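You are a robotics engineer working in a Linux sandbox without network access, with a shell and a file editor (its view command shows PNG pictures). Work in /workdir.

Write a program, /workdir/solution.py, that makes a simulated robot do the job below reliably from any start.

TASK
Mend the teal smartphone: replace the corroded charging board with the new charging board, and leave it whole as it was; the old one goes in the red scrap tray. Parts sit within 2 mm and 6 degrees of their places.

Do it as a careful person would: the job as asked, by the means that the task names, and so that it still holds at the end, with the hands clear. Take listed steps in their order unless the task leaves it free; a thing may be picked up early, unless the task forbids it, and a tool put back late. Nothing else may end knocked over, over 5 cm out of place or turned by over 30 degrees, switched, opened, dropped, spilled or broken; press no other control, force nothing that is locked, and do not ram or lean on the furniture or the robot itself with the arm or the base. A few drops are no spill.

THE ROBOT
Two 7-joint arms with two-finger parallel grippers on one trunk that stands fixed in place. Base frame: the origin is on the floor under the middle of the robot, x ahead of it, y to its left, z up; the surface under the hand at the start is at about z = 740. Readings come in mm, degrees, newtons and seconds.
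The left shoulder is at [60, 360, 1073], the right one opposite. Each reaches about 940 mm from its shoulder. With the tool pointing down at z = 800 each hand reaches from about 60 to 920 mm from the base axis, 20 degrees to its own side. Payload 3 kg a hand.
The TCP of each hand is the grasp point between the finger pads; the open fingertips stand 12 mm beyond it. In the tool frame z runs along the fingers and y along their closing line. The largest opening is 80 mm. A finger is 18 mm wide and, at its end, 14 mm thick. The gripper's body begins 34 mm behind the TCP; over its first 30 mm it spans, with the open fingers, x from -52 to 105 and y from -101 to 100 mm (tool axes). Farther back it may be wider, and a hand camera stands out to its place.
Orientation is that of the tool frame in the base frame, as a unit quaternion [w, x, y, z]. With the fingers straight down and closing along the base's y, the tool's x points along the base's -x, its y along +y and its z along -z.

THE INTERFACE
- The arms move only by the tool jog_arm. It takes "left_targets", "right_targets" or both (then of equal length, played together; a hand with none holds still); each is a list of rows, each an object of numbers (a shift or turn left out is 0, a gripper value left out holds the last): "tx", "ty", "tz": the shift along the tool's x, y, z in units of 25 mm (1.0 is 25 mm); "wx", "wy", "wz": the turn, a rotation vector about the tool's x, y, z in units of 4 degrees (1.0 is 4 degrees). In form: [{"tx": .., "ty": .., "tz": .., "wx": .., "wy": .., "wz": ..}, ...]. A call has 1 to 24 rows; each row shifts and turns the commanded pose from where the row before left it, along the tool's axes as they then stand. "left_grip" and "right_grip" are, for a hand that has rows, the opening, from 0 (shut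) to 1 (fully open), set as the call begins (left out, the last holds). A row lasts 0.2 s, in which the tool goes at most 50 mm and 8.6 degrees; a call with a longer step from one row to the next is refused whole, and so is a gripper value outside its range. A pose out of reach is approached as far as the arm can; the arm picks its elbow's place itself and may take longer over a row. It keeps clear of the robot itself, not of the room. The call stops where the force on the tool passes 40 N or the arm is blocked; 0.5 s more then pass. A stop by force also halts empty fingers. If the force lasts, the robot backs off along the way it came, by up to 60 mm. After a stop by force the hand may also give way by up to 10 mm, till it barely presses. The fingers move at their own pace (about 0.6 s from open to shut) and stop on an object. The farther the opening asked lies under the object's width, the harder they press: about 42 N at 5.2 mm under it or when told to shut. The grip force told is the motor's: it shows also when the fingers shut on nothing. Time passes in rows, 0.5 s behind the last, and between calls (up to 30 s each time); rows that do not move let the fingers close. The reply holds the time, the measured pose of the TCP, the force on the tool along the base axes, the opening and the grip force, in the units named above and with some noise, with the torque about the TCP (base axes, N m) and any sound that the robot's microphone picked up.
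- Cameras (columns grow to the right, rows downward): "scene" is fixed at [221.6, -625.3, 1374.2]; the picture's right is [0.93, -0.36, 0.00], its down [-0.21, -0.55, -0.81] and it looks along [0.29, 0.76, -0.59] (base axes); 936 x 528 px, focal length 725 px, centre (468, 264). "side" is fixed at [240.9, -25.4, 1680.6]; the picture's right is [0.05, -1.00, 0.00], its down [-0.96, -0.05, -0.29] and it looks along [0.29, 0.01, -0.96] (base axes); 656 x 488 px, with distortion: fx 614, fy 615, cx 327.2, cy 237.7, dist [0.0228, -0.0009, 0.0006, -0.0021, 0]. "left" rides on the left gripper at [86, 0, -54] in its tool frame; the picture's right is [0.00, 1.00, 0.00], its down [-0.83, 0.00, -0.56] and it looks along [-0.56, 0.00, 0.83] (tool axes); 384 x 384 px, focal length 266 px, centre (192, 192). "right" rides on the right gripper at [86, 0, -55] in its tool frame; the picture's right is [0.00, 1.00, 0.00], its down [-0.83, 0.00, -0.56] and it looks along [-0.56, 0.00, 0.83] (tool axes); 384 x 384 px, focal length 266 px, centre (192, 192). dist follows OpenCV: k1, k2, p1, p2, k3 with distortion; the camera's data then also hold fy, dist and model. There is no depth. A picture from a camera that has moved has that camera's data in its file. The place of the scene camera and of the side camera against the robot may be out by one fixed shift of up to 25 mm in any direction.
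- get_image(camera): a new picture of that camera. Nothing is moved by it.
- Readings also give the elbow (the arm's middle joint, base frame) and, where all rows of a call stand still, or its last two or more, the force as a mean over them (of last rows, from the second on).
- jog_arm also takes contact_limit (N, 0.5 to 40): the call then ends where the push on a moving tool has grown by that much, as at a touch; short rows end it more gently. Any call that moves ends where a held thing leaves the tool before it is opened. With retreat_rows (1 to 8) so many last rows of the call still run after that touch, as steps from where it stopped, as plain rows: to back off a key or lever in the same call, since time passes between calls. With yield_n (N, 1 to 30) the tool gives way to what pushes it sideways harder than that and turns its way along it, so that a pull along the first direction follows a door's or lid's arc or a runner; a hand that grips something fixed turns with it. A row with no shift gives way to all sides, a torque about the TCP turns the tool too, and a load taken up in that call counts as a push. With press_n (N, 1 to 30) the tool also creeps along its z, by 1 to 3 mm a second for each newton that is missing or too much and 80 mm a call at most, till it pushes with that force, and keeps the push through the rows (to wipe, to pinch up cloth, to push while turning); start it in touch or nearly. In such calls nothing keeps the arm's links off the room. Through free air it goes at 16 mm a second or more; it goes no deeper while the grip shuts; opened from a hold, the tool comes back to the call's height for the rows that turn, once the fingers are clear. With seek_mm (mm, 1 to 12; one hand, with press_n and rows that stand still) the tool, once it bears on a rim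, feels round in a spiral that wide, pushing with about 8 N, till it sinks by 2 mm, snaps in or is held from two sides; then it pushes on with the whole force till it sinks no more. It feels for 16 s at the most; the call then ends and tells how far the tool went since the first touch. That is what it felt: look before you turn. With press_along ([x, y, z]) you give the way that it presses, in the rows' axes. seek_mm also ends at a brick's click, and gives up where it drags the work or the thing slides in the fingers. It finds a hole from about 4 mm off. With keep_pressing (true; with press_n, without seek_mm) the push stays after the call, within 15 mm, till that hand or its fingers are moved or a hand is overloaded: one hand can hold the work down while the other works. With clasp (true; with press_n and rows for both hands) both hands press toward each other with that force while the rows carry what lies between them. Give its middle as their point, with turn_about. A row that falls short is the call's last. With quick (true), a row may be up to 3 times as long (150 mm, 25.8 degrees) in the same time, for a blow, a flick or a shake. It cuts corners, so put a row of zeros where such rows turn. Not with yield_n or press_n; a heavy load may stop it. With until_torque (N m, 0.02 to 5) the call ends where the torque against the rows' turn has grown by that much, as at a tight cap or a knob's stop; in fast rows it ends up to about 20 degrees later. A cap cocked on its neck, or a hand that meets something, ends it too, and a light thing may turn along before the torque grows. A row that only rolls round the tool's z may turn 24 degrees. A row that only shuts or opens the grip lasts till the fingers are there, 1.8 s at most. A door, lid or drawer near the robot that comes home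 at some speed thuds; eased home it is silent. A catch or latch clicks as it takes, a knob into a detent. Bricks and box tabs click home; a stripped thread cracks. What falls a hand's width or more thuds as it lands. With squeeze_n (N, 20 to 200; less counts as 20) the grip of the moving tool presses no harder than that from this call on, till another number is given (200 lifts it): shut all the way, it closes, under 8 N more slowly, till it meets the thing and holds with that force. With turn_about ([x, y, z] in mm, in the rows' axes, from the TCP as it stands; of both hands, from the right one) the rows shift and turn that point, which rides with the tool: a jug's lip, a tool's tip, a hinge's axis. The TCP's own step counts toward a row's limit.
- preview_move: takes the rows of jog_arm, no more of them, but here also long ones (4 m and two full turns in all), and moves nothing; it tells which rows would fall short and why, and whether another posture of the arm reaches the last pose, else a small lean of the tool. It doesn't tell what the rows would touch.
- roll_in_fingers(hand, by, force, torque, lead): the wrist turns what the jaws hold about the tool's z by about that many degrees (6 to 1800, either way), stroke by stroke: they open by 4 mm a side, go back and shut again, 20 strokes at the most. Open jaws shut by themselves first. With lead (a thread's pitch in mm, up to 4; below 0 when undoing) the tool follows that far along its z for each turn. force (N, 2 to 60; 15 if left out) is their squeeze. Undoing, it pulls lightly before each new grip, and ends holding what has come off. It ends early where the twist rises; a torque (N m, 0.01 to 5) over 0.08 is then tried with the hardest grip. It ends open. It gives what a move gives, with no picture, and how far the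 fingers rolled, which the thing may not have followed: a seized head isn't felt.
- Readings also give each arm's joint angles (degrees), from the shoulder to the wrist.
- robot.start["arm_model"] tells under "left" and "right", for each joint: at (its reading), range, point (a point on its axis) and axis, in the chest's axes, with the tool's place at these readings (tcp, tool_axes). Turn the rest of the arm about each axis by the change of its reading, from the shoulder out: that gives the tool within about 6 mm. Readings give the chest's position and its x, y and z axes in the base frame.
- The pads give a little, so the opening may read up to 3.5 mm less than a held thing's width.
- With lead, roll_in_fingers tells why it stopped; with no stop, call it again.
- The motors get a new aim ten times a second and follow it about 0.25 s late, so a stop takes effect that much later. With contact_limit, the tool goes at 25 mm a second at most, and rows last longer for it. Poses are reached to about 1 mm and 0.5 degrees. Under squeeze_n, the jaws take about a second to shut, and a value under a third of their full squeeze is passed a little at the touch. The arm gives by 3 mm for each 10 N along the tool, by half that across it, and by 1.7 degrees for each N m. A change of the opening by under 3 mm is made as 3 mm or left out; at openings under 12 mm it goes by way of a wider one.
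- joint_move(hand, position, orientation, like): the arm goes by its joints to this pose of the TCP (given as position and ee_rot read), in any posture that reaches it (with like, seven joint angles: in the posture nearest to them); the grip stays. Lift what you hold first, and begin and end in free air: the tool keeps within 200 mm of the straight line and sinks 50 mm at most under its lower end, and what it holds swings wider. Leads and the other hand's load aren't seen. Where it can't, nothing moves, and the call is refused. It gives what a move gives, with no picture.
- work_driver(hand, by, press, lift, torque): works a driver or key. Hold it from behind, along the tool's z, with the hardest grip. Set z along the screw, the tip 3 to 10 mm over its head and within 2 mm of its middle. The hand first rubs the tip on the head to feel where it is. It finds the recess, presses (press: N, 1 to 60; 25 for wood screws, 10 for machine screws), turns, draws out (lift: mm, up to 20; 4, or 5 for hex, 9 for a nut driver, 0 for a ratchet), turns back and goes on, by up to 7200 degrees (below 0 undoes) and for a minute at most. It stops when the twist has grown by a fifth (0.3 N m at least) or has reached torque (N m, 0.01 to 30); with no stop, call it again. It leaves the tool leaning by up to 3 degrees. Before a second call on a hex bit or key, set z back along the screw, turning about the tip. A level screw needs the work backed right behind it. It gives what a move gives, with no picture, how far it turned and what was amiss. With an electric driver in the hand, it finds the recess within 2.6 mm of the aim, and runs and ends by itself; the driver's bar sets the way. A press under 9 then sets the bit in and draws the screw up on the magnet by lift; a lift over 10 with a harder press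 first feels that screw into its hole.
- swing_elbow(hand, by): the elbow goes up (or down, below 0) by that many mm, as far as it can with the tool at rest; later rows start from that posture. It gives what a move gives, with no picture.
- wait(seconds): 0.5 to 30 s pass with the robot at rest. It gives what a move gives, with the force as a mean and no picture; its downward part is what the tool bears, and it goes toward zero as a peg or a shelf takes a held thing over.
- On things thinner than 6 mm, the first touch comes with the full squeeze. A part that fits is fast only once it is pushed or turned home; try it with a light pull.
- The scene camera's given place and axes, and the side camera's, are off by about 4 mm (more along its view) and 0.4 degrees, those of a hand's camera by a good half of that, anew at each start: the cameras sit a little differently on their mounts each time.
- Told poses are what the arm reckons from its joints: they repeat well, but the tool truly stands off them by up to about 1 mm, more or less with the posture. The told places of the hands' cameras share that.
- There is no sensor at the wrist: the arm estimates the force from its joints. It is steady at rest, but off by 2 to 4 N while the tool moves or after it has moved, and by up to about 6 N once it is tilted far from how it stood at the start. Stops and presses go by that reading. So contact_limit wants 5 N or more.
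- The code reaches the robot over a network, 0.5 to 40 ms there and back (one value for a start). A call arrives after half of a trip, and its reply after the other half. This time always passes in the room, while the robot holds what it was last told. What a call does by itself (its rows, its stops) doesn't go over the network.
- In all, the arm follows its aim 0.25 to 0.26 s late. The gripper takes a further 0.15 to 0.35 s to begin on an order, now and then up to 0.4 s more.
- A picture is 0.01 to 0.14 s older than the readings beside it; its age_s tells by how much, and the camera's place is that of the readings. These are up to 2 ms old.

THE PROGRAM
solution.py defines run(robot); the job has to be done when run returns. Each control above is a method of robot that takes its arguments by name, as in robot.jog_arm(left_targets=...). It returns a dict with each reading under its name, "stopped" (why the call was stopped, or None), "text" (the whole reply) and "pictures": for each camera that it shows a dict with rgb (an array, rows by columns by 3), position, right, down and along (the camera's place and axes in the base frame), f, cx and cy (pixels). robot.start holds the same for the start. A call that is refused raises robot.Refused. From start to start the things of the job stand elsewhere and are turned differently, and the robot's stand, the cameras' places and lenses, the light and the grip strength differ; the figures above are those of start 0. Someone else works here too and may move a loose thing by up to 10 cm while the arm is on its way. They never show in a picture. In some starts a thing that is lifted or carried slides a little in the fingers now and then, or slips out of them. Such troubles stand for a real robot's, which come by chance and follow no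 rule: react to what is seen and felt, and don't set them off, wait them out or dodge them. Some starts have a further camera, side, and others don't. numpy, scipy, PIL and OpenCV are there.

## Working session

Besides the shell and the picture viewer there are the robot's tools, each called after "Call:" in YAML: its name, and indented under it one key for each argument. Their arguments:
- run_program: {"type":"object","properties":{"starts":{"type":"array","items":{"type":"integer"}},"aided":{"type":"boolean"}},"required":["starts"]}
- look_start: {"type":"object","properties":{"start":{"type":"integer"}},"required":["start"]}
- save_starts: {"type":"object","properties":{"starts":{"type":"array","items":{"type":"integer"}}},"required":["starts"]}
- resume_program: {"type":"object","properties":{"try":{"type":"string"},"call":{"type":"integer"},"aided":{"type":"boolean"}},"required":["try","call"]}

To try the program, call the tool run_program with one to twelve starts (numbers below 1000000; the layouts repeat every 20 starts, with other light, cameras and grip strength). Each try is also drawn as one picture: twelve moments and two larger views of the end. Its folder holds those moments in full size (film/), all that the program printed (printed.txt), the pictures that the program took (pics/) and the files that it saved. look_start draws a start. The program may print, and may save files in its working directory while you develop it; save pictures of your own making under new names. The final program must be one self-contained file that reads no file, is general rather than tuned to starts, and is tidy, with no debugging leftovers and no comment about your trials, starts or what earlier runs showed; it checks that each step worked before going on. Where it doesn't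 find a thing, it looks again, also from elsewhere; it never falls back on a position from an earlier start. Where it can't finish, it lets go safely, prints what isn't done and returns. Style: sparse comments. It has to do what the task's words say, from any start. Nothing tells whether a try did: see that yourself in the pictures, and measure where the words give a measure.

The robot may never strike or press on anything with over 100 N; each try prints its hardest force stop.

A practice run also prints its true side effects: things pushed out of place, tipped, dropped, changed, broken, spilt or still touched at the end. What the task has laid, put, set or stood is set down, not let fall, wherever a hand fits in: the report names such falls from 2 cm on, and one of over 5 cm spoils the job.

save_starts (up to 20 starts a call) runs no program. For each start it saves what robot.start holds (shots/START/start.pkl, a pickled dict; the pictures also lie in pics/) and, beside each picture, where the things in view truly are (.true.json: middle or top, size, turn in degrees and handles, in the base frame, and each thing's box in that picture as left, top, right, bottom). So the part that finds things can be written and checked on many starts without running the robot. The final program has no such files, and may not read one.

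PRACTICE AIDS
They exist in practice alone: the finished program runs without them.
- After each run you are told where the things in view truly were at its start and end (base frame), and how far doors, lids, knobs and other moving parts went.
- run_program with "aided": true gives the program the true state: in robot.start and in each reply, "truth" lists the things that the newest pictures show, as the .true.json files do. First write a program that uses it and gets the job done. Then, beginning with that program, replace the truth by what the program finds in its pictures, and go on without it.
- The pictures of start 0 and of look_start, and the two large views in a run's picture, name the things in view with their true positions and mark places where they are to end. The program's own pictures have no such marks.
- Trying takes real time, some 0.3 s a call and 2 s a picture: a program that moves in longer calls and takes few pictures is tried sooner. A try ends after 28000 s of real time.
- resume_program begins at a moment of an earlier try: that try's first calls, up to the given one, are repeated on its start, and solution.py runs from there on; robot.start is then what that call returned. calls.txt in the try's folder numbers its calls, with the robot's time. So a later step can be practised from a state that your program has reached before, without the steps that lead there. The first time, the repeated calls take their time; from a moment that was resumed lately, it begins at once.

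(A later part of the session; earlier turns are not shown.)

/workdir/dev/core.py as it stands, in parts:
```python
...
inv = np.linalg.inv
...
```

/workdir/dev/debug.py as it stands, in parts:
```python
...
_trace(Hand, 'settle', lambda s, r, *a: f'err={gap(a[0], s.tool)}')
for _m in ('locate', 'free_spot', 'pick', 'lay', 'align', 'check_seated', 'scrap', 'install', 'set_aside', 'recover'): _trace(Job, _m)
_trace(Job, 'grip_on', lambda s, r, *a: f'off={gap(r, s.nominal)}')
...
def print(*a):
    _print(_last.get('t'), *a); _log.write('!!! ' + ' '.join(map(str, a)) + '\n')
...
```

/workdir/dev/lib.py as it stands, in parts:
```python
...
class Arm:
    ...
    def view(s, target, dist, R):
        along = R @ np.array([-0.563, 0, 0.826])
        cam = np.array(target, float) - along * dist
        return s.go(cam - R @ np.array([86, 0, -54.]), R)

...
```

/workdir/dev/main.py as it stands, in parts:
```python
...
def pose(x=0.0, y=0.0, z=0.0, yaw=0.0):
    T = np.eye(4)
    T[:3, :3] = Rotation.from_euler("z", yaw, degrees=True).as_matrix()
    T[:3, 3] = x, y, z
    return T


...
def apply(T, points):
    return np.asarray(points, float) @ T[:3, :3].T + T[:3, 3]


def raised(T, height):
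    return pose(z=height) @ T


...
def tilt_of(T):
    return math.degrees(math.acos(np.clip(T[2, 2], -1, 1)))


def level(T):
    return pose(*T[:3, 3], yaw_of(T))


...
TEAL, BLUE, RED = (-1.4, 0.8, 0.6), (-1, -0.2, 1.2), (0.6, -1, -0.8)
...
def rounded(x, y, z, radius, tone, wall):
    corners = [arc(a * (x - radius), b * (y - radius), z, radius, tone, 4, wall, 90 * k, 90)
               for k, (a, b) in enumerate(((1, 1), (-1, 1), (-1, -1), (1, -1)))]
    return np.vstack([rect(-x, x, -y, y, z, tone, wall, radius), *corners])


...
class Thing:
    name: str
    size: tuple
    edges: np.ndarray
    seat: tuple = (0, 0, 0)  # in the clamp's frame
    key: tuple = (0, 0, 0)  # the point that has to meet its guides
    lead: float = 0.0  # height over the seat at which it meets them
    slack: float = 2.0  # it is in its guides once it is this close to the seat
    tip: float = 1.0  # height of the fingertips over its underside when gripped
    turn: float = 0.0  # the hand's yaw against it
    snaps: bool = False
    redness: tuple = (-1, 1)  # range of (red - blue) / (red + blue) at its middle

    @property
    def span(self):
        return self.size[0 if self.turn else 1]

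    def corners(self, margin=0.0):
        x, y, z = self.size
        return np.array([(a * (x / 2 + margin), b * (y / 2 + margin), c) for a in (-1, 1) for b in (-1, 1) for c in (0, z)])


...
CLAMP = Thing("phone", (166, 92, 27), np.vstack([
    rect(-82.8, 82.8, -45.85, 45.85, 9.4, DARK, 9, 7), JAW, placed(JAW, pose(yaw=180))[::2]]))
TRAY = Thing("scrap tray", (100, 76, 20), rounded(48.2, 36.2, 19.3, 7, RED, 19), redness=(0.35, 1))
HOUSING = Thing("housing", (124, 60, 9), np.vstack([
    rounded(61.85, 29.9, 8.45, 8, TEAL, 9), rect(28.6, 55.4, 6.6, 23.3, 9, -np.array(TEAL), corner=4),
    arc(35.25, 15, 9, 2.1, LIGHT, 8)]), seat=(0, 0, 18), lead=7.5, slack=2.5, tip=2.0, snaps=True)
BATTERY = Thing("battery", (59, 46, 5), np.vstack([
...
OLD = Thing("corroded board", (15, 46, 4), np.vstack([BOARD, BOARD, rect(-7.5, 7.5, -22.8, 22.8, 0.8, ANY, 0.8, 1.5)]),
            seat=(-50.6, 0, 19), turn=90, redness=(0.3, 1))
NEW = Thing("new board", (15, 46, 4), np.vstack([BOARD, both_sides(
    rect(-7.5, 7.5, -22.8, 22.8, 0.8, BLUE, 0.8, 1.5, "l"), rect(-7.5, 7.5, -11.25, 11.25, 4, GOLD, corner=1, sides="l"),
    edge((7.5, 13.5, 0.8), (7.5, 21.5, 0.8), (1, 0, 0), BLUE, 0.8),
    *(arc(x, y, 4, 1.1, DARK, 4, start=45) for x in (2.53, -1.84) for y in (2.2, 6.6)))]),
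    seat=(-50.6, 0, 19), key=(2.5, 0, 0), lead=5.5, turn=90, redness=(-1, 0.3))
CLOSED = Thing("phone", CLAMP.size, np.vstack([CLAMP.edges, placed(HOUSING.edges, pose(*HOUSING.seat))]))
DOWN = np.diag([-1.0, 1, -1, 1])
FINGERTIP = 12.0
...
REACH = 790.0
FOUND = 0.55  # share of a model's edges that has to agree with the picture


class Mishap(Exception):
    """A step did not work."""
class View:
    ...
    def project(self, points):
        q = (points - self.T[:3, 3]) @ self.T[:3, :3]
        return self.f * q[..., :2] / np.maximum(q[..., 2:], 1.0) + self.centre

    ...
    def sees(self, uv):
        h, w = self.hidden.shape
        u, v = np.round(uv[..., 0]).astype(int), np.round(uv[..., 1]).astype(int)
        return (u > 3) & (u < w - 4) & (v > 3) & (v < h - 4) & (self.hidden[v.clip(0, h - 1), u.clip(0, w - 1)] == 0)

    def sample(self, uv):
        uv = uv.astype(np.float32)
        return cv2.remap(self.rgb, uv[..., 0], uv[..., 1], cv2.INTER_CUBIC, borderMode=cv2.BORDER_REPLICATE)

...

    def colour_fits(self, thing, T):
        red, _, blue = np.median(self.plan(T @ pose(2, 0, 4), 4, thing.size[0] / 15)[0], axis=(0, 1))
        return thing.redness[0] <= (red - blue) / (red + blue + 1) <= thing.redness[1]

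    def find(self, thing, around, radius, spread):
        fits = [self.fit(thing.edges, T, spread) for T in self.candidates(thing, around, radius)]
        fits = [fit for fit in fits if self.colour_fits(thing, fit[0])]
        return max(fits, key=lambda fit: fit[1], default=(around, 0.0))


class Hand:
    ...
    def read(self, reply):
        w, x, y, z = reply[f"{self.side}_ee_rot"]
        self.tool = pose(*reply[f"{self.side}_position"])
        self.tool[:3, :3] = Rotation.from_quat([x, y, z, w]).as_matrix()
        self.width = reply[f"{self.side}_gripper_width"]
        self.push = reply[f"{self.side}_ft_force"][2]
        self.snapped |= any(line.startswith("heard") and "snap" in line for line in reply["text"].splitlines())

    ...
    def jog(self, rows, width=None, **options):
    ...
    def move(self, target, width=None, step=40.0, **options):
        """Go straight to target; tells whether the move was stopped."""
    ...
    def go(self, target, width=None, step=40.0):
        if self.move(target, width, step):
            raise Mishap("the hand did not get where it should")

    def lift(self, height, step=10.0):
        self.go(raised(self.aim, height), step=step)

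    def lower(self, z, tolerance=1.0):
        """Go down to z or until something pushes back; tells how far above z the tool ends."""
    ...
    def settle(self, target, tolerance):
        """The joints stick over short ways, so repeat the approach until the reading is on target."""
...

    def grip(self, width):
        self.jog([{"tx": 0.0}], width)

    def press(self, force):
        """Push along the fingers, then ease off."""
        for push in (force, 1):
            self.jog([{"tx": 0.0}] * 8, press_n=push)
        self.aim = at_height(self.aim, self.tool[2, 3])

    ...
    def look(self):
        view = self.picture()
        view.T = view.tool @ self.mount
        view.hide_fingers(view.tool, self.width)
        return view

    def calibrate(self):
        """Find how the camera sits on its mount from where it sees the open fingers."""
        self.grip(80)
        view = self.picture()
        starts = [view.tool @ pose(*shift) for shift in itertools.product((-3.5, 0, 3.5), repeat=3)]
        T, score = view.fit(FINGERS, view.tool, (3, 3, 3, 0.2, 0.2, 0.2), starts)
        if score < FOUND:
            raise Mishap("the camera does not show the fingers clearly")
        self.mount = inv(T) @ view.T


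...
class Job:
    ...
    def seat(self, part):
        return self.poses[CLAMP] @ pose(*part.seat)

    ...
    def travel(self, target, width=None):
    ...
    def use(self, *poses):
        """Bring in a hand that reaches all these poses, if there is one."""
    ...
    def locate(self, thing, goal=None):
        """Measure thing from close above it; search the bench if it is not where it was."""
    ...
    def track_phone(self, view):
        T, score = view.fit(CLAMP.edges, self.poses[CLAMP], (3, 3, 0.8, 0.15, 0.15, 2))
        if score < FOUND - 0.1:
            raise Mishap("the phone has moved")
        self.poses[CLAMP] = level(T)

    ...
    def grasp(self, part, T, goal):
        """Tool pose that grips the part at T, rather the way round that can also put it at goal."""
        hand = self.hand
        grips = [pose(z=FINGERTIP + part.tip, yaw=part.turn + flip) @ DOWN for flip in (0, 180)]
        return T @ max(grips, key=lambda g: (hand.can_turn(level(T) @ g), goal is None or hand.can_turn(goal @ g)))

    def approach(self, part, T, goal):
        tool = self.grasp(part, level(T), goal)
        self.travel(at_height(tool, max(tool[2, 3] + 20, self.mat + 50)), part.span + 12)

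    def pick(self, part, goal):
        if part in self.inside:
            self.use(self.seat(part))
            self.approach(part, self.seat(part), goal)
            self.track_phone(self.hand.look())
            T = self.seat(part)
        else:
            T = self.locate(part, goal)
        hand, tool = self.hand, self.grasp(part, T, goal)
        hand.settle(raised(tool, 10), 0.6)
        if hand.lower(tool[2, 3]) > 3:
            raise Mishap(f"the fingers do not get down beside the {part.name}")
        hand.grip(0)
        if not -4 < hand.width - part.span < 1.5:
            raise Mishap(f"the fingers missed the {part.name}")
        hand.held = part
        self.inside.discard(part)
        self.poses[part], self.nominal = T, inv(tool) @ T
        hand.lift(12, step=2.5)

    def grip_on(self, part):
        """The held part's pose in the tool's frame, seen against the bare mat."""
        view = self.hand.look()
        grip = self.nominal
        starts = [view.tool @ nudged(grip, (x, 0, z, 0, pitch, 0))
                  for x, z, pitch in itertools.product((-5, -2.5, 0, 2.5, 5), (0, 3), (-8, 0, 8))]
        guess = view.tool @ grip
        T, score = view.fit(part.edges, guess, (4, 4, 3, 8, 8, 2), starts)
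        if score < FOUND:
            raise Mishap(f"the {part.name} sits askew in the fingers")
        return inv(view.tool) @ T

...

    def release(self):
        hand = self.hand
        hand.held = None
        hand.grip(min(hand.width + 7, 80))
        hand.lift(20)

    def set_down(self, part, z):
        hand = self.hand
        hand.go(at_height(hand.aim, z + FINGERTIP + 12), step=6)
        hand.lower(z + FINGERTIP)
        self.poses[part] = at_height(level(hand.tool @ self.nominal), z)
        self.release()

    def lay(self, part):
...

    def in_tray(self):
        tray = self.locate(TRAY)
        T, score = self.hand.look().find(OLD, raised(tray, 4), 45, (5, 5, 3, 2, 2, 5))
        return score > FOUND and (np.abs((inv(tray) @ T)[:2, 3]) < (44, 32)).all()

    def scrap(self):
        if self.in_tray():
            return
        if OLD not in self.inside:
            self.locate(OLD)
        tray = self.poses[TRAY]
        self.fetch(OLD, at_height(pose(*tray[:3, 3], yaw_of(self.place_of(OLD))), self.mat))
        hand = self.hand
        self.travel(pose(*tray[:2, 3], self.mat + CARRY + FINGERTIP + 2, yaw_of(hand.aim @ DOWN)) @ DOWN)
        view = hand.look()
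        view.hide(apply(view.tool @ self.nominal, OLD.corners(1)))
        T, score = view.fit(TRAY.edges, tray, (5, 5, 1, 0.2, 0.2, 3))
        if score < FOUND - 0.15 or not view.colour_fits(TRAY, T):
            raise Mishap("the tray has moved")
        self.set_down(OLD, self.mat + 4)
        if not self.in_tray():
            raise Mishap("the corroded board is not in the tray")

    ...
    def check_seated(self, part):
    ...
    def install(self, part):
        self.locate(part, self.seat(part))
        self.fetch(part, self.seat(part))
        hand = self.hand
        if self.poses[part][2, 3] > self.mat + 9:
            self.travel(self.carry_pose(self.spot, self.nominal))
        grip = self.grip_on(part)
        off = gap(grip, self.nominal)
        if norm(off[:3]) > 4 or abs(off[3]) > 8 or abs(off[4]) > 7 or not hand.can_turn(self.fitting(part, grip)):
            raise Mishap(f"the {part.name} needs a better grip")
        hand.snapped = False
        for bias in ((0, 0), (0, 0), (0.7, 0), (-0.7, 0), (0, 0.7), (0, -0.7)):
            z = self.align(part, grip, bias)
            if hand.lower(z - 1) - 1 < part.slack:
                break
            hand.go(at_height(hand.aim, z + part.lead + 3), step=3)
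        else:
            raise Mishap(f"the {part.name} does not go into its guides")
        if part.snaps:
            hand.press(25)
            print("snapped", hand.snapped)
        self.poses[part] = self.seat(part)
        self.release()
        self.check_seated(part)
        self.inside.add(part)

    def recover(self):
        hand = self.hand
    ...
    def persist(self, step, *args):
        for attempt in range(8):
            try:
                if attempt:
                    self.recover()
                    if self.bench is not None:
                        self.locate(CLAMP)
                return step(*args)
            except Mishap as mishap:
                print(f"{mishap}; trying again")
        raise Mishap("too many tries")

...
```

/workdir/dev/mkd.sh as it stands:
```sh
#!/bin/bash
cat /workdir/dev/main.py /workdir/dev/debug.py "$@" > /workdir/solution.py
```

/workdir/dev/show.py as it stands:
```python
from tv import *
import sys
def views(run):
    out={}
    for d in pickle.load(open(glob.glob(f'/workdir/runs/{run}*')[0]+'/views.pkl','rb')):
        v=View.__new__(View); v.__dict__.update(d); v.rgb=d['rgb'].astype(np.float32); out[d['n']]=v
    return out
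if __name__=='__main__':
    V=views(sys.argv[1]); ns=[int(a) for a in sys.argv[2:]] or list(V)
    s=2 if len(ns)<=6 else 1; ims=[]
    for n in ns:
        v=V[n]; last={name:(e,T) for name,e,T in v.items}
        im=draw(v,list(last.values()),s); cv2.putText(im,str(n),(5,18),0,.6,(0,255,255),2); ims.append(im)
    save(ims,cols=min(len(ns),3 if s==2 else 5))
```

```bash
cd /workdir/dev; cat tv.py | head -60; cat > c1.py <<'EOF'
from show import *
def shares(v,thing,T):
    g=np.array([(x,y,2) for x in np.linspace(-.4,.4,8)*thing.size[0] for y in np.linspace(-.45,.45,20)*thing.size[1]])
    uv=v.project(apply(T,g)); ok=v.sees(uv); c=v.sample(uv[None])[0][ok]; r,g,b=c.T
    return ((b>1.5*r+5).mean().round(2), ((r>1.5*b+5)&(g<0.75*r)).mean().round(2), ((r>2*g)).mean().round(2))
for run in ('014_start21','014_start3','014_start14'):
    V=views(run)
    for n,v in V.items():
        last={name:T for name,e,T in v.items}
        for th in (OLD,NEW):
            if th.name in last and n<46: print(run[4:],n,th.name[:3],last[th.name][:3,3].round(0),*shares(v,th,last[th.name]))
EOF
python3 c1.py
```

```text
from main import *
import main,pickle,glob,json,time
from vis import load,save
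np.set_printoptions(suppress=True,linewidth=170,precision=2)
CEN={0:(530,40),3:(630,90),4:(480,190),7:(580,140),13:(680,190)}
def mount(c):
    v=View(c); v.tool=v.T@inv(Hand.MOUNT)
    T,sc=v.fit(FINGERS,v.tool,(3,3,3,.2,.2,.2),[v.tool@pose(x,y) for x in (-4,0,4) for y in (-4,0,4)])
    return inv(T)@v.T,sc
_m={}
def mk(c,m,w):
    v=View(c); v.tool=v.T@inv(Hand.MOUNT); v.T=v.tool@m; v.hide_fingers(v.tool,w); return v
def get(s,n):
    if s not in _m: _m[s]=mount(load(f'../runs/010_start{s}/fin80'))[0]
    c=load(f'../runs/010_start{s}/{n}'); return mk(c,_m[s],c['w'])
def draw(v,items,s=2,box=None):
    im=cv2.resize(v.rgb.clip(0,255).astype(np.uint8)[:,:,::-1],None,fx=s,fy=s,interpolation=cv2.INTER_CUBIC)
    for e,T in items:
        p,uv,n,off,w,seen=v.match(e,T,1.5)
        for a,o,ww,se in zip(uv,off,w,seen):
            if se: cv2.circle(im,tuple(np.round((a+.5)*s-.5).astype(int)),1,(0,255,0) if ww>.15 and abs(o)<.8 else (0,0,255),-1)
    im=im[::-1,::-1].copy()
    if box: im=im[box[1]*s:box[3]*s,box[0]*s:box[2]*s]
    return im
start21 6 new [481. -47. 751.] 0.35 0.0 0.0
start21 7 new [480. -45. 753.] 0.34 0.0 0.0
start21 20 cor [537. -16. 757.] 0.0 1.0 1.0
start21 26 cor [537. -16. 758.] 0.0 1.0 1.0
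start21 27 cor [381. 190. 746.] 0.05 0.26 0.0
start21 28 cor [381. 190. 747.] 0.06 0.25 0.0
start21 32 cor [537. -15. 757.] 0.0 0.96 0.94
start21 33 cor [383. 190. 747.] 0.06 0.24 0.0
start21 34 cor [383. 190. 747.] 0.06 0.26 0.0
start21 38 cor [562. -82. 759.] 0.0 1.0 0.96
start21 39 cor [380. 189. 747.] 0.16 0.27 0.0
start21 40 cor [404.  38. 754.] 0.0 0.5 0.0
start21 41 cor [413.  54. 773.] 0.0 0.58 0.0
start21 42 cor [413.  56. 774.] 0.0 0.61 0.0
start21 44 cor [414.  59. 775.] 0.0 0.6 0.0
start3 6 new [581. -46. 751.] 0.27 0.0 0.0
start3 7 new [581. -46. 751.] 0.29 0.0 0.0
start3 23 cor [ 581. -104.  755.] 0.0 0.96 0.93
start3 28 cor [ 599. -141.  753.] 0.0 0.23 0.0
start3 29 new [580. -45. 751.] 0.29 0.0 0.0
start3 31 new [580. -45. 752.] 0.28 0.0 0.0
start3 32 new [582. -44. 766.] 0.26 0.0 0.01
start3 34 new [545. -45. 746.] 0.26 0.0 0.0
start3 35 new [544. -45. 746.] 0.27 0.0 0.0
start3 36 new [545. -45. 759.] 0.22 0.0 0.0
start3 38 new [545. -46. 746.] 0.27 0.0 0.0
start3 39 new [545. -46. 746.] 0.27 0.0 0.0
start3 40 new [545. -47. 758.] 0.22 0.0 0.0
start3 41 new [581.  92. 775.] nan nan nan
start3 42 new [580.  91. 771.] nan nan nan
start3 43 new [579.  91. 772.] nan nan nan
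start3 44 new [580.  91. 771.] nan nan nan
start3 45 new [580.  90. 764.] 0.26 0.0 0.0
start14 6 new [631. -95. 750.] 0.32 0.0 0.0
start14 7 new [630. -95. 753.] 0.33 0.0 0.0
start14 21 cor [ 687. -138.  755.] 0.0 0.94 0.92
start14 26 cor [ 700. -118.  752.] 0.0 0.71 0.67
start14 27 new [631. -94. 752.] 0.32 0.0 0.0
start14 29 new [630. -94. 752.] 0.32 0.0 0.0
start14 30 new [630. -93. 764.] 0.24 0.0 0.0
start14 31 new [631.  41. 776.] nan nan nan
start14 32 new [630.  40. 773.] nan nan nan
start14 33 new [630.  41. 764.] 0.3 0.0 0.0/workdir/dev/c1.py:5: RuntimeWarning: Mean of empty slice.
  return ((b>1.5*r+5).mean().round(2), ((r>1.5*b+5)&(g<0.75*r)).mean().round(2), ((r>2*g)).mean().round(2))
numpy/_core/_methods.py:144: RuntimeWarning: invalid value encountered in scalar divide
  ret = ret.dtype.type(ret / rcount)
```

```bash
cd /workdir/dev; grep pic26 ../runs/014_start14/log.txt; python3 show.py 014_start14 24 26 33
```

```text
      pic26 find corroded board [(700.2,-117.9,752.3 y179.8 t0.2) 0.71]
```

View /workdir/pics/z.png

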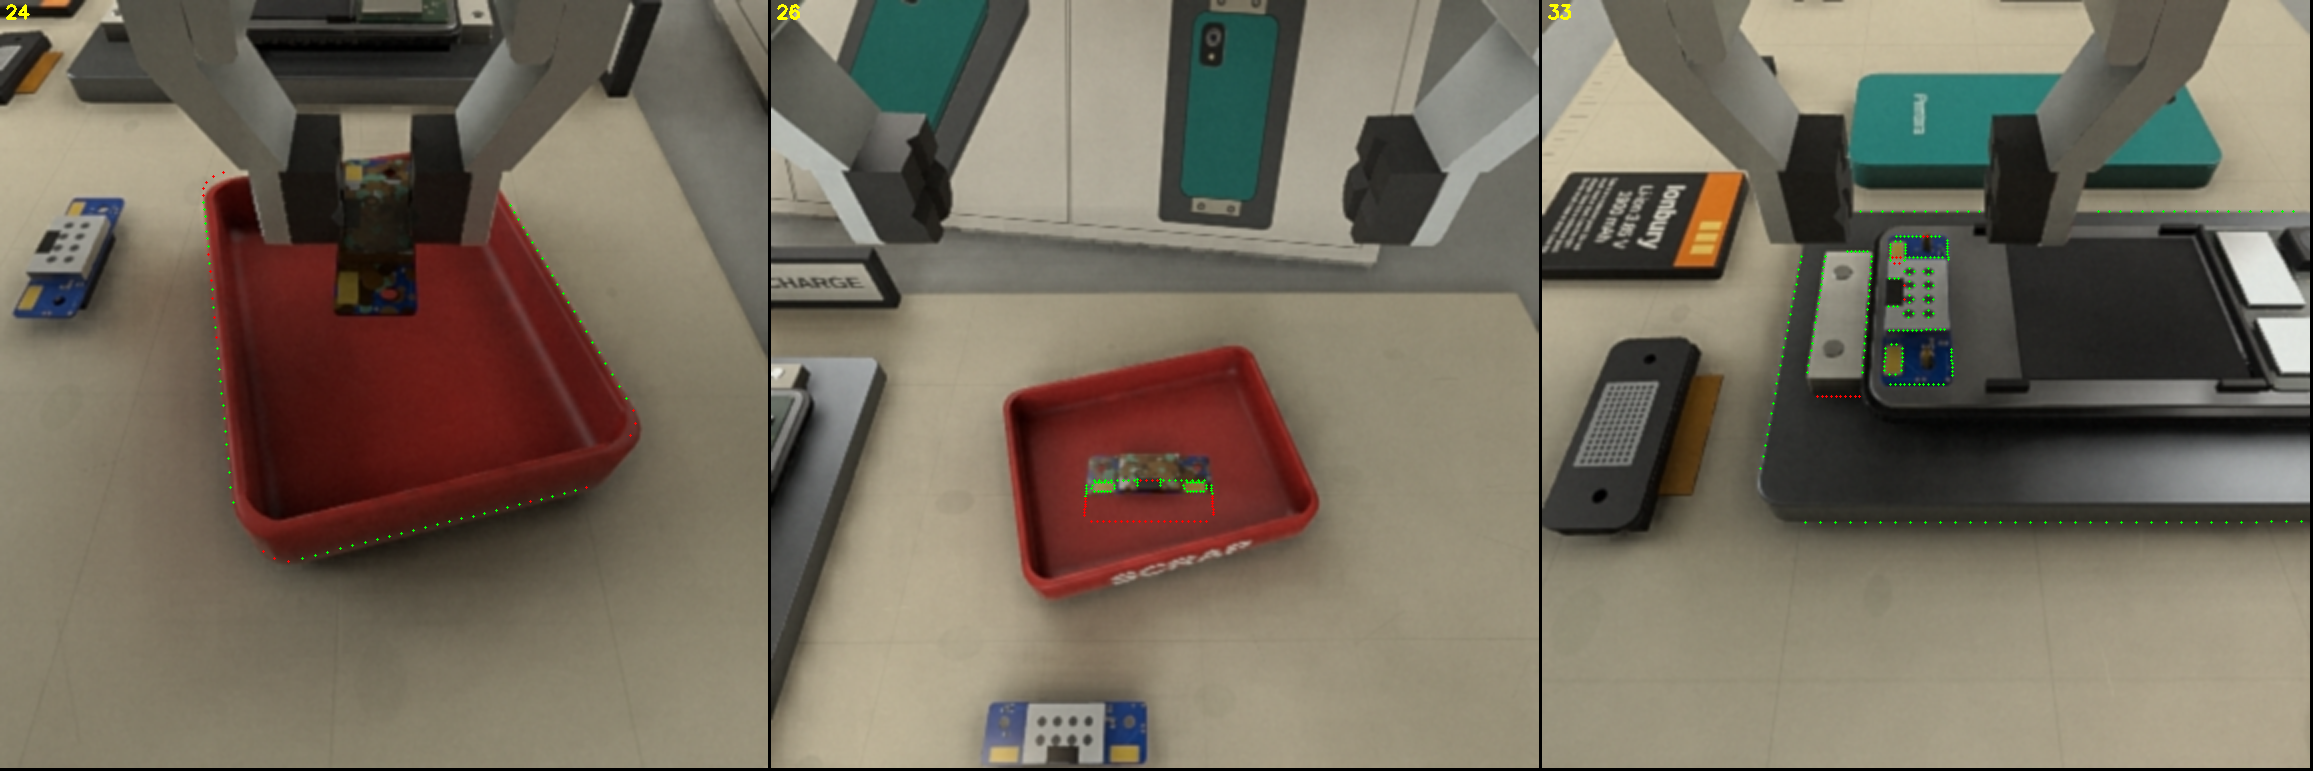

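```bash
cd /workdir; python3 - <<'EOF'
p='dev/main.py'; s=open(p).read()
def rep(a,b,n=1):
    global s
    assert s.count(a)>=1,a
    s=s.replace(a,b)
def between(a,b,new):
    global s
    i=s.index(a); j=s.index(b,i); s=s[:i]+new+s[j:]
rep('''    snaps: bool = False
    redness: tuple = (-1, 1)  # range of (red - blue) / (red + blue) at its middle
''','''    snaps: bool = False
    least: tuple = (0, 0, 0)  # bounds on the shares of blue-green, rusty and red in its looks
    most: tuple = (1, 1, 1)
''')
rep('rounded(48.2, 36.2, 19.3, 7, RED, 19), redness=(0.35, 1))','rounded(50, 38, 19.2, 8.2, RED, 13.6), least=(0, 0, 0.4))')
rep('tip=2.0, snaps=True)','tip=2.0, snaps=True, least=(0.2, 0, 0))')
rep('turn=90, redness=(0.3, 1))','tip=1.9, turn=90, least=(0.03, 0.05, 0), most=(1, 1, 0.2))')
rep('turn=90, redness=(-1, 0.3))','tip=1.9, turn=90, least=(0.1, 0, 0), most=(1, 0.05, 1))')
between("    def colour_fits(","    def find(",'''    def colours(self, T, length, width):
        """Red, green and blue at a grid of points on a patch of the plane of T, as far as it is in view."""
        grid = np.mgrid[-0.5:0.5:24j, -0.5:0.5:24j, 0:1].reshape(3, -1).T * (length, width, 0)
        uv = self.project(apply(T, grid))
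        return self.sample(uv[None])[0][self.sees(uv)].T

    def colour_fits(self, thing, T):
        red, green, blue = self.colours(T @ pose(z=thing.size[2] / 2), 0.8 * thing.size[0], 0.9 * thing.size[1])
        kinds = np.maximum(green, blue) > 1.2 * red + 5, (red > 1.5 * blue + 5) & (green < 0.75 * red), red > 1.7 * green
        shares = np.sum(kinds, axis=1) / max(len(red), 1)
        return (thing.least <= shares).all() and (shares <= thing.most).all()

''')
rep('''    def grip(self, width):
        self.jog([{"tx": 0.0}], width)
''','''    def grip(self, width, squeeze=200):
        self.jog([{"tx": 0.0}], width, squeeze_n=squeeze)
''')
rep('''        hand.grip(min(hand.width + 7, 80))
''','''        hand.loosen()
''')
rep('''            hand.loosen()
''','''            hand.loosen()
''')
rep('''    def press(self, force):''','''    def loosen(self):
        self.held = None
        self.jog([{"tx": 0.0}], min(self.width + 7, 80))

    def press(self, force):''')
between("    def release(self)","    def set_down(",'')
rep('''        self.release()
''','''        hand.loosen()
        hand.lift(20)
''')
rep('''                if score < FOUND:
                    break
''','''                if score < (FOUND if thing in (CLAMP, TRAY) else SURE):
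                    break
''')
rep('''FOUND = 0.55  # share of a model's edges that has to agree with the picture
''','''FOUND, SURE = 0.55, 0.68  # shares of a model's edges that have to agree with the picture
''')
between("    def pick(self","    def grip_on(",'''    def make_room(self, part, T):
        """Draw the tray away by its far wall if a finger would land on its rim; tells whether it did."""
        tray = self.poses[TRAY]
        rim = np.abs(apply(inv(level(T) @ pose(yaw=part.turn)) @ tray, TRAY.edges[:, :3]))
        away = -(inv(tray) @ T)[:2, 3]
        if not ((rim[:, 0] < 13) & (rim[:, 1] < part.span / 2 + 23)).any() or (np.abs(away) < (50, 38)).all():
            return False
        tray, away = self.locate(TRAY), away / norm(away)
        hand, tool = self.hand, pose(*tray[:2, 3], self.mat + 11 + FINGERTIP) @ DOWN
        fingers = np.abs(tray[:2, :2].T) @ (9, 14)
        way = (((47, 35) - fingers) / np.maximum(np.abs(away), 0.01)).min() + 14
        self.travel(raised(tool, 20), 0)
        if hand.lower(tool[2, 3]) > 3:
            raise Mishap("the fingers do not get into the tray")
        hand.move(pose(*(way * tray[:2, :2] @ away)) @ hand.aim, step=4, contact_limit=12)
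        hand.go(pose(*(-4 * tray[:2, :2] @ away)) @ hand.aim)
        self.locate(TRAY)
        return True

    def feel_top(self, part, tool):
        """The grasp, with its height taken from a touch on the part's top."""
        hand, depth = self.hand, part.size[2] - part.tip
        hand.go(raised(tool, 8), 0, step=10)
        hand.grip(0)
        error = hand.lower(tool[2, 3] + depth - 3) - 3
        if abs(error) > 2.2:
            raise Mishap(f"the {part.name} is not under the fingertips")
        hand.lift(8)
        hand.grip(part.span + 12)
        return raised(tool, error)

    def pick(self, part, goal):
        if part in self.inside:
            self.use(self.seat(part))
            self.approach(part, self.seat(part), goal)
            self.track_phone(self.hand.look())
            T = self.seat(part)
        else:
            T = self.locate(part, goal)
            if self.make_room(part, T):
                self.use(T, goal)
                T = self.locate(part, goal)
        hand, tool, board = self.hand, self.grasp(part, T, goal), part in (OLD, NEW)
        self.poses[part], self.nominal = T, inv(tool) @ T
        # A board rolls in the pads if gripped a little too deep, and escapes if too shallow.
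        if board and tilt_of(T) < 3:
            tool = self.feel_top(part, tool)
        hand.settle(raised(tool, 8), 0.6)
        if hand.lower(tool[2, 3], 0.3 if board else 0.6) > (1 if board else 2.5):
            raise Mishap(f"the fingers do not get down beside the {part.name}")
        hand.grip(0, 20 if board else 200)
        if not -4 < hand.width - part.span < 1.5:
            raise Mishap(f"the fingers missed the {part.name}")
        hand.held = part
        self.inside.discard(part)
        hand.lift(12, step=2.5)
        if hand.push < -8:
            hand.lower(tool[2, 3])
            hand.loosen()
            raise Mishap(f"the {part.name} does not come loose")

''')
between("    def in_tray(self)","    def scrap(",'''    def in_tray(self):
        tray = self.locate(TRAY)
        red, green, blue = self.hand.look().colours(raised(tray, 6), 84, 60)
        foreign = (np.abs(green - blue) > 0.3 * np.maximum(green, blue) + 5) & (green + blue > 0.7 * red) | (green > red)
        print("foreign", foreign.mean())
        return foreign.sum() > 0.02 * 24 ** 2

''')
rep('''        if self.in_tray():
            return
        if OLD not in self.inside:
            self.locate(OLD)
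''','''        if self.in_tray() and OLD not in self.inside:
            return
        if OLD not in self.inside:
            self.locate(OLD)
''')
rep('''        if part.snaps:
            hand.press(25)
            print("snapped", hand.snapped)
''','''        for force in (25, 30):
            if part.snaps and not hand.snapped:
                hand.press(force)
''')
rep('''        self.check_seated(part)
''','''        self.check_seated(part)
        if part.snaps and not hand.snapped:
            raise Mishap(f"the {part.name} has not snapped in")
''')
rep("abs(off[3]) > 8 or","abs(off[3]) > 11 or")
rep('''                    if self.bench is not None:
                        self.locate(CLAMP)
''','''                    for thing in (TRAY, CLAMP):
                        if thing in self.poses:
                            self.locate(thing)
''')
open(p,'w').write(s)
p='dev/debug.py'; s=open(p).read()
rep("'set_aside', 'recover')","'set_aside', 'recover', 'make_room', 'feel_top')")
open(p,'w').write(s)
EOF
grep -n "loosen" dev/main.py; bash dev/mkd.sh
```

```text
412:    def loosen(self):
667:            hand.loosen()
692:        hand.loosen()
803:        hand.loosen()
815:            hand.loosen()
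```

Call:
run_program:
  starts: [21,25,32,40,36,28]

```text
start 21: the program ran to its end; ended at 254 s after 250 calls; force stops 1, the hardest at 40 N; side effects: none; picture: runs/019_start21/film.png
truly, at the start (base frame, mm): new charging board middle [480.0, -45.0, 755.0], turned -90.0 degrees; teal housing middle [530.0, 90.0, 768.0], turned -90.0 degrees; mend scrap top [557.0, -50.0, 750.0], turned -5.0 degrees; red scrap tray middle [557.0, -50.0, 756.0], turned -5.0 degrees; clamped smartphone middle [530.0, 90.0, 758.0], turned -90.0 degrees; cream job board middle [500.0, 90.0, 759.0], turned -90.0 degrees; smartphone leaflet middle [807.0, 103.0, 873.0], turned -95.0 degrees
truly, at the end (base frame, mm): new charging board middle [479.0, 90.0, 767.0], turned -90.0 degrees; teal housing middle [530.0, 90.0, 768.0], turned -90.0 degrees; corroded charging board middle [572.0, -55.0, 752.0], turned -86.0 degrees; mend scrap top [570.0, -53.0, 750.0], turned -2.0 degrees; clamped smartphone middle [530.0, 90.0, 758.0], turned -90.0 degrees; cream job board middle [500.0, 90.0, 759.0], turned -90.0 degrees; red scrap tray middle [570.0, -53.0, 756.0], turned -2.0 degrees; smartphone leaflet middle [807.0, 103.0, 873.0], turned -95.0 degrees
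76.9 foreign 0.0
106.7 foreign 0.0625
sounds ['pop', 'pop', 'snap', 'snap']

start 25: the program crashed; ended at 585 s after 436 calls; force stops 5, the hardest at 40 N; side effects: none; picture: runs/019_start25/film.png
truly, at the start (base frame, mm): new charging board middle [580.0, 5.0, 755.0], turned -90.0 degrees; teal housing middle [630.0, 140.0, 768.0], turned -90.0 degrees; mend scrap top [646.0, -34.0, 750.0], turned 98.0 degrees; red scrap tray middle [646.0, -34.0, 756.0], turned 98.0 degrees; clamped smartphone middle [630.0, 140.0, 758.0], turned -90.0 degrees; cream job board middle [600.0, 140.0, 759.0], turned -90.0 degrees; smartphone leaflet middle [885.0, 190.0, 873.0], turned -88.0 degrees
truly, at the end (base frame, mm): new charging board middle [573.0, 4.0, 753.0], turned -90.0 degrees; black battery pack middle [491.0, 189.0, 748.0], turned -90.0 degrees; black speaker unit middle [518.0, 115.0, 749.0], turned -90.0 degrees; teal housing middle [641.0, 247.0, 751.0], turned -90.0 degrees; corroded charging board middle [627.0, -44.0, 752.0], turned -89.0 degrees; mend scrap top [653.0, -43.0, 750.0], turned 91.0 degrees; red scrap tray middle [653.0, -43.0, 756.0], turned 91.0 degrees; cream job board middle [600.0, 140.0, 759.0], turned -90.0 degrees; clamped smartphone middle [630.0, 140.0, 758.0], turned -90.0 degrees; smartphone leaflet middle [885.0, 190.0, 873.0], turned -88.0 degrees
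84.9 foreign 0.0
116.6 foreign 0.041666666666666664
148.9 the new board is not under the fingertips; trying again
180.3 the hand did not get where it should; trying again
228.1 the hand did not get where it should; trying again
276.5 the hand did not get where it should; trying again
387.5 the new board is not to be seen; trying again
496.7 the hand did not get where it should; trying again
549.9 the hand did not get where it should; trying again
585.4 the hand did not get where it should; trying again
sounds ['pop', 'pop']
Traceback (most recent call last):
  File "solution.py", line 913, in run
    _run(robot)
    ~~~~^^^^^^^
  File "solution.py", line 844, in run
    job.mend()
    ~~~~~~~~^^
  File "solution.py", line 839, in mend
    self.persist(self.install, part)
    ~~~~~~~~~~~~^^^^^^^^^^^^^^^^^^^^
  File "solution.py", line 829, in persist
    raise Mishap("too many tries")
<run_path>.Mishap: too many tries

start 32: the program ran to its end; ended at 277 s after 276 calls; force stops 3, the hardest at 40 N; side effects: none; picture: runs/019_start32/film.png
truly, at the start (base frame, mm): new charging board middle [530.0, 5.0, 755.0], turned -90.0 degrees; teal housing middle [580.0, 140.0, 768.0], turned -90.0 degrees; mend scrap top [614.0, 10.0, 750.0], turned -32.0 degrees; clamped smartphone middle [580.0, 140.0, 758.0], turned -90.0 degrees; cream job board middle [550.0, 140.0, 759.0], turned -90.0 degrees; red scrap tray middle [614.0, 10.0, 756.0], turned -32.0 degrees; smartphone leaflet middle [847.0, 185.0, 873.0], turned -94.0 degrees
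truly, at the end (base frame, mm): new charging board middle [529.0, 140.0, 767.0], turned -90.0 degrees; teal housing middle [580.0, 140.0, 768.0], turned -90.0 degrees; corroded charging board middle [627.0, 13.0, 752.0], turned -88.0 degrees; mend scrap top [624.0, 12.0, 750.0], turned -29.0 degrees; clamped smartphone middle [580.0, 140.0, 758.0], turned -90.0 degrees; cream job board middle [550.0, 140.0, 759.0], turned -90.0 degrees; red scrap tray middle [624.0, 12.0, 756.0], turned -29.0 degrees; smartphone leaflet middle [847.0, 185.0, 873.0], turned -94.0 degrees
85.5 foreign 0.0
117.4 the hand did not get where it should; trying again
125.5 foreign 0.046875
sounds ['pop', 'pop', 'snap', 'snap']

start 40: the program ran to its end; ended at 243 s after 243 calls; force stops 1, the hardest at 40 N; side effects: none; picture: runs/019_start40/film.png
truly, at the start (base frame, mm): new charging board middle [480.0, -95.0, 755.0], turned -90.0 degrees; teal housing middle [530.0, 40.0, 768.0], turned -90.0 degrees; mend scrap top [555.0, -205.0, 750.0], turned -90.0 degrees; red scrap tray middle [555.0, -205.0, 756.0], turned -90.0 degrees; smartphone leaflet middle [813.0, 42.0, 873.0], turned -96.0 degrees; clamped smartphone middle [530.0, 40.0, 758.0], turned -90.0 degrees; cream job board middle [500.0, 40.0, 759.0], turned -90.0 degrees
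truly, at the end (base frame, mm): new charging board middle [480.0, 39.0, 767.0], turned -90.0 degrees; teal housing middle [531.0, 39.0, 768.0], turned -90.0 degrees; corroded charging board middle [556.0, -206.0, 752.0], turned -90.0 degrees; mend scrap top [555.0, -205.0, 750.0], turned -90.0 degrees; clamped smartphone middle [531.0, 39.0, 758.0], turned -90.0 degrees; cream job board middle [500.0, 40.0, 759.0], turned -90.0 degrees; red scrap tray middle [555.0, -205.0, 756.0], turned -90.0 degrees; smartphone leaflet middle [813.0, 42.0, 873.0], turned -96.0 degrees
91.6 foreign 0.0
121.6 foreign 0.03993055555555555
sounds ['pop', 'pop', 'snap', 'snap']

start 36: the program ran to its end; ended at 298 s after 314 calls; force stops 1, the hardest at 40 N; side effects: none; picture: runs/019_start36/film.png
truly, at the start (base frame, mm): new charging board middle [530.0, 5.0, 755.0], turned -90.0 degrees; teal housing middle [580.0, 140.0, 768.0], turned -90.0 degrees; mend scrap top [605.0, -105.0, 750.0], turned -90.0 degrees; red scrap tray middle [605.0, -105.0, 756.0], turned -90.0 degrees; clamped smartphone middle [580.0, 140.0, 758.0], turned -90.0 degrees; cream job board middle [550.0, 140.0, 759.0], turned -90.0 degrees; smartphone leaflet middle [845.0, 188.0, 873.0], turned -91.0 degrees
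truly, at the end (base frame, mm): new charging board middle [530.0, 140.0, 767.0], turned -90.0 degrees; teal housing middle [580.0, 140.0, 768.0], turned -90.0 degrees; corroded charging board middle [605.0, -105.0, 752.0], turned -90.0 degrees; mend scrap top [605.0, -105.0, 750.0], turned -90.0 degrees; clamped smartphone middle [580.0, 140.0, 758.0], turned -90.0 degrees; cream job board middle [550.0, 140.0, 759.0], turned -90.0 degrees; red scrap tray middle [605.0, -105.0, 756.0], turned -90.0 degrees; smartphone leaflet middle [845.0, 188.0, 873.0], turned -91.0 degrees
88.8 foreign 0.0
120.9 foreign 0.04861111111111111
sounds ['pop', 'pop', 'snap', 'snap']

start 28: the program ran to its end; ended at 425 s after 460 calls; force stops 2, the hardest at 40 N; side effects: none; picture: runs/019_start28/film.png
truly, at the start (base frame, mm): new charging board middle [430.0, 55.0, 755.0], turned -90.0 degrees; teal housing middle [480.0, 190.0, 768.0], turned -90.0 degrees; mend scrap top [408.0, -39.0, 750.0], turned -157.0 degrees; red scrap tray middle [408.0, -39.0, 756.0], turned -157.0 degrees; clamped smartphone middle [480.0, 190.0, 758.0], turned -90.0 degrees; cream job board middle [450.0, 190.0, 759.0], turned -90.0 degrees; smartphone leaflet middle [760.0, 156.0, 873.0], turned -82.0 degrees
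truly, at the end (base frame, mm): new charging board middle [429.0, 193.0, 767.0], turned -90.0 degrees; teal housing middle [480.0, 193.0, 768.0], turned -90.0 degrees; corroded charging board middle [409.0, -42.0, 752.0], turned -90.0 degrees; mend scrap top [408.0, -39.0, 750.0], turned -157.0 degrees; clamped smartphone middle [480.0, 193.0, 758.0], turned -90.0 degrees; cream job board middle [450.0, 190.0, 759.0], turned -90.0 degrees; red scrap tray middle [408.0, -39.0, 756.0], turned -157.0 degrees; smartphone leaflet middle [760.0, 156.0, 873.0], turned -82.0 degrees
90.3 foreign 0.0
128.1 foreign 0.036458333333333336
236.3 the battery has slid in the fingers; trying again
267.7 the battery has slid in the fingers; trying again
340.5 the battery has slid in the fingers; trying again
sounds ['pop', 'pop', 'snap', 'snap']
```

```bash
cd /workdir; for s in 21 25 32 40 36 28; do echo == $s; grep -B2 -A1 "passed its limit\|blocked" runs/019_start$s/log.txt | sed 's/(the readings.*measured one//' | cut -c1-190 | head -24; done
```

```text
== 21
188.7 #178 align speaker (-0.8,-0.0,14.0 y0.0 t3.3) [0 0] -> 779.07 
190.4 #179 lower 778.07 -> 1.53 F=5.6
191.8    ['heard: snap'] stopped=stopped in row 5 (left hand): the force on the tool passed its limit at 40 N  z=777.7 F=[-0.2, -0.1, 3.1] w=48.9
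193.9 #181 press 25 -> None z=777.8 F=1.6
== 25
      pic52 fit new board [(574.7,4.1,752.1 y-1.1 t45.2) 0.90] d=[  0.13  -5.3   -7.07  -2.63 -45.2    6.48]
226.0 #179 locate new board (579.7,139.4,766.3 y0.3 t0.0) -> (574.7,4.1,752.1 y-1.1 t45.2) 
228.1    [] stopped=stopped in row 7 (left hand): the force on the tool passed its limit at 40 N  z=771.5 F=[0.7, 0.5, -1.6] w=26.8
!!! the hand did not get where it should; trying again
--
      pic64 fit new board [(575.1,4.1,751.4 y-0.7 t45.5) 0.91] d=[  3.64  -1.91  -3.11   1.75 -45.51  -4.23]
274.4 #211 locate new board (580.2,139.6,766.1 y0.1 t0.0) -> (575.1,4.1,751.4 y-0.7 t45.5) 
276.5    [] stopped=stopped in row 7 (left hand): the force on the tool passed its limit at 40 N  z=777.3 F=[2.4, -0.4, 0.6] w=26.8
!!! the hand did not get where it should; trying again
--
      pic139 fit new board [(574.3,3.3,751.1 y-1.1 t45.1) 0.90] d=[  2.28  -1.91  -4.21  -0.36 -45.1   -0.16]
494.6 #371 locate new board (579.8,140.1,765.6 y0.2 t0.0) -> (574.3,3.3,751.1 y-1.1 t45.1) 
496.7    [] stopped=stopped in row 7 (left hand): the force on the tool passed its limit at 40 N  z=772.8 F=[1.1, -1.2, -0.9] w=27.0
!!! the hand did not get where it should; trying again
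--
547.8 #410 locate new board (580.1,139.1,765.7 y0.1 t0.0) -> (574.3,3.1,750.8 y-1.1 t46.2) 
547.8 #410 make_room new board (574.3,3.1,750.8 y-1.1 t46.2) -> False 
549.9    [] stopped=stopped in row 7 (left hand): the force on the tool passed its limit at 40 N  z=774.1 F=[1.4, 0.6, -0.7] w=27.0
!!! the hand did not get where it should; trying again
--
583.2 #435 locate new board (579.8,139.4,765.9 y0.2 t0.0) -> (574.3,3.7,751.7 y-0.7 t46.3) 
583.2 #435 make_room new board (574.3,3.7,751.7 y-0.7 t46.3) -> False 
585.4    [] stopped=stopped in row 7 (left hand): the force on the tool passed its limit at 40 N  z=775.4 F=[1.1, -1.4, 0.0] w=26.5
!!! the hand did not get where it should; trying again
== 32
54.5 #50 pick battery (571.5,139.5,765.9 y-0.0 t0.0) -> None 
60.8 #54 lower 757.85 -> 0.85 F=1.8
61.9    [] stopped=stopped in row 1 (left hand): the force on the tool passed its limit at 40 N  z=758.0 F=[0.2, -0.4, -0.1] w=52.0
62.8 #56 lay battery -> None 
--
74.6 #68 pick speaker (531.3,139.7,764.6 y-0.0 t0.0) -> None 
80.4 #72 lower 757.85 -> 0.65 F=2.1
81.4    [] stopped=stopped in row 1 (left hand): the force on the tool passed its limit at 40 N  z=757.9 F=[-1.0, 0.8, 0.4] w=56.0
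82.4 #74 lay speaker -> None 
--
195.3 #180 align speaker (-0.2,0.1,14.4 y-0.3 t1.0) [0 0] -> 779.27 
198.0 #182 lower 778.27 -> 1.13 F=5.4
199.3    ['heard: snap'] stopped=stopped in row 4 (left hand): the force on the tool passed its limit at 40 N  z=776.7 F=[-0.5, 0.6, 2.6] w=49.0
201.4 #184 press 25 -> None z=776.9 F=1.0
== 40
189.6 #185 make_room battery (393.0,89.4,746.0 y0.0 t0.0) -> False 
190.8 #186 settle (393.0,89.4,766.8 y0.0 t0.0) 0.60 -> None err=[-0.53 -0.    0.22  0.11  0.    0.04]
192.7    [] stopped=stopped in row 6 (left hand): the force on the tool passed its limit at 40 N  z=758.4 F=[0.8, -2.1, -0.3] w=57.7
192.7 #187 lower 758.82 0.60 -> -0.42 F=-0.3
== 36
243.2    [] stopped=stopped in row 2 (left hand): the force on the tool changed by as much as was asked; the commanded pose now lies on the row's line, as far along as the tool got z=780.4 F
243.2 #258 lower 778.18 -> 2.22 F=2.1
244.8    ['heard: snap'] stopped=stopped in row 6 (left hand): the force on the tool passed its limit at 40 N  z=777.1 F=[-3.3, 0.7, 3.9] w=49.0
246.9 #260 press 25 -> None z=777.3 F=-0.7
== 28
252.1 #258 make_room battery (340.5,241.6,745.6 y-0.3 t0.0) -> False 
257.6 #265 settle (340.5,241.6,766.4 y-0.3 t0.0) 0.60 -> None err=[-0.15 -0.03 -0.11  0.11 -0.    0.15]
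259.6    [] stopped=stopped in row 6 (left hand): the force on the tool passed its limit at 40 N  z=758.5 F=[1.6, 0.0, 0.3] w=57.8
259.6 #266 lower 758.39 0.60 -> 0.11 F=0.3
--
346.7    [] stopped=stopped in row 8 (left hand): the force on the tool changed by as much as was asked; the commanded pose now lies on the row's line, as far along as the tool got z=759.1 F
347.4 #369 lower 758.08 -> 0.72 F=2.5
348.8    [] stopped=stopped in row 1 (left hand): the force on the tool passed its limit at 40 N  z=758.2 F=[-0.8, -0.2, -0.1] w=51.8
349.8 #371 lay battery -> None 
```

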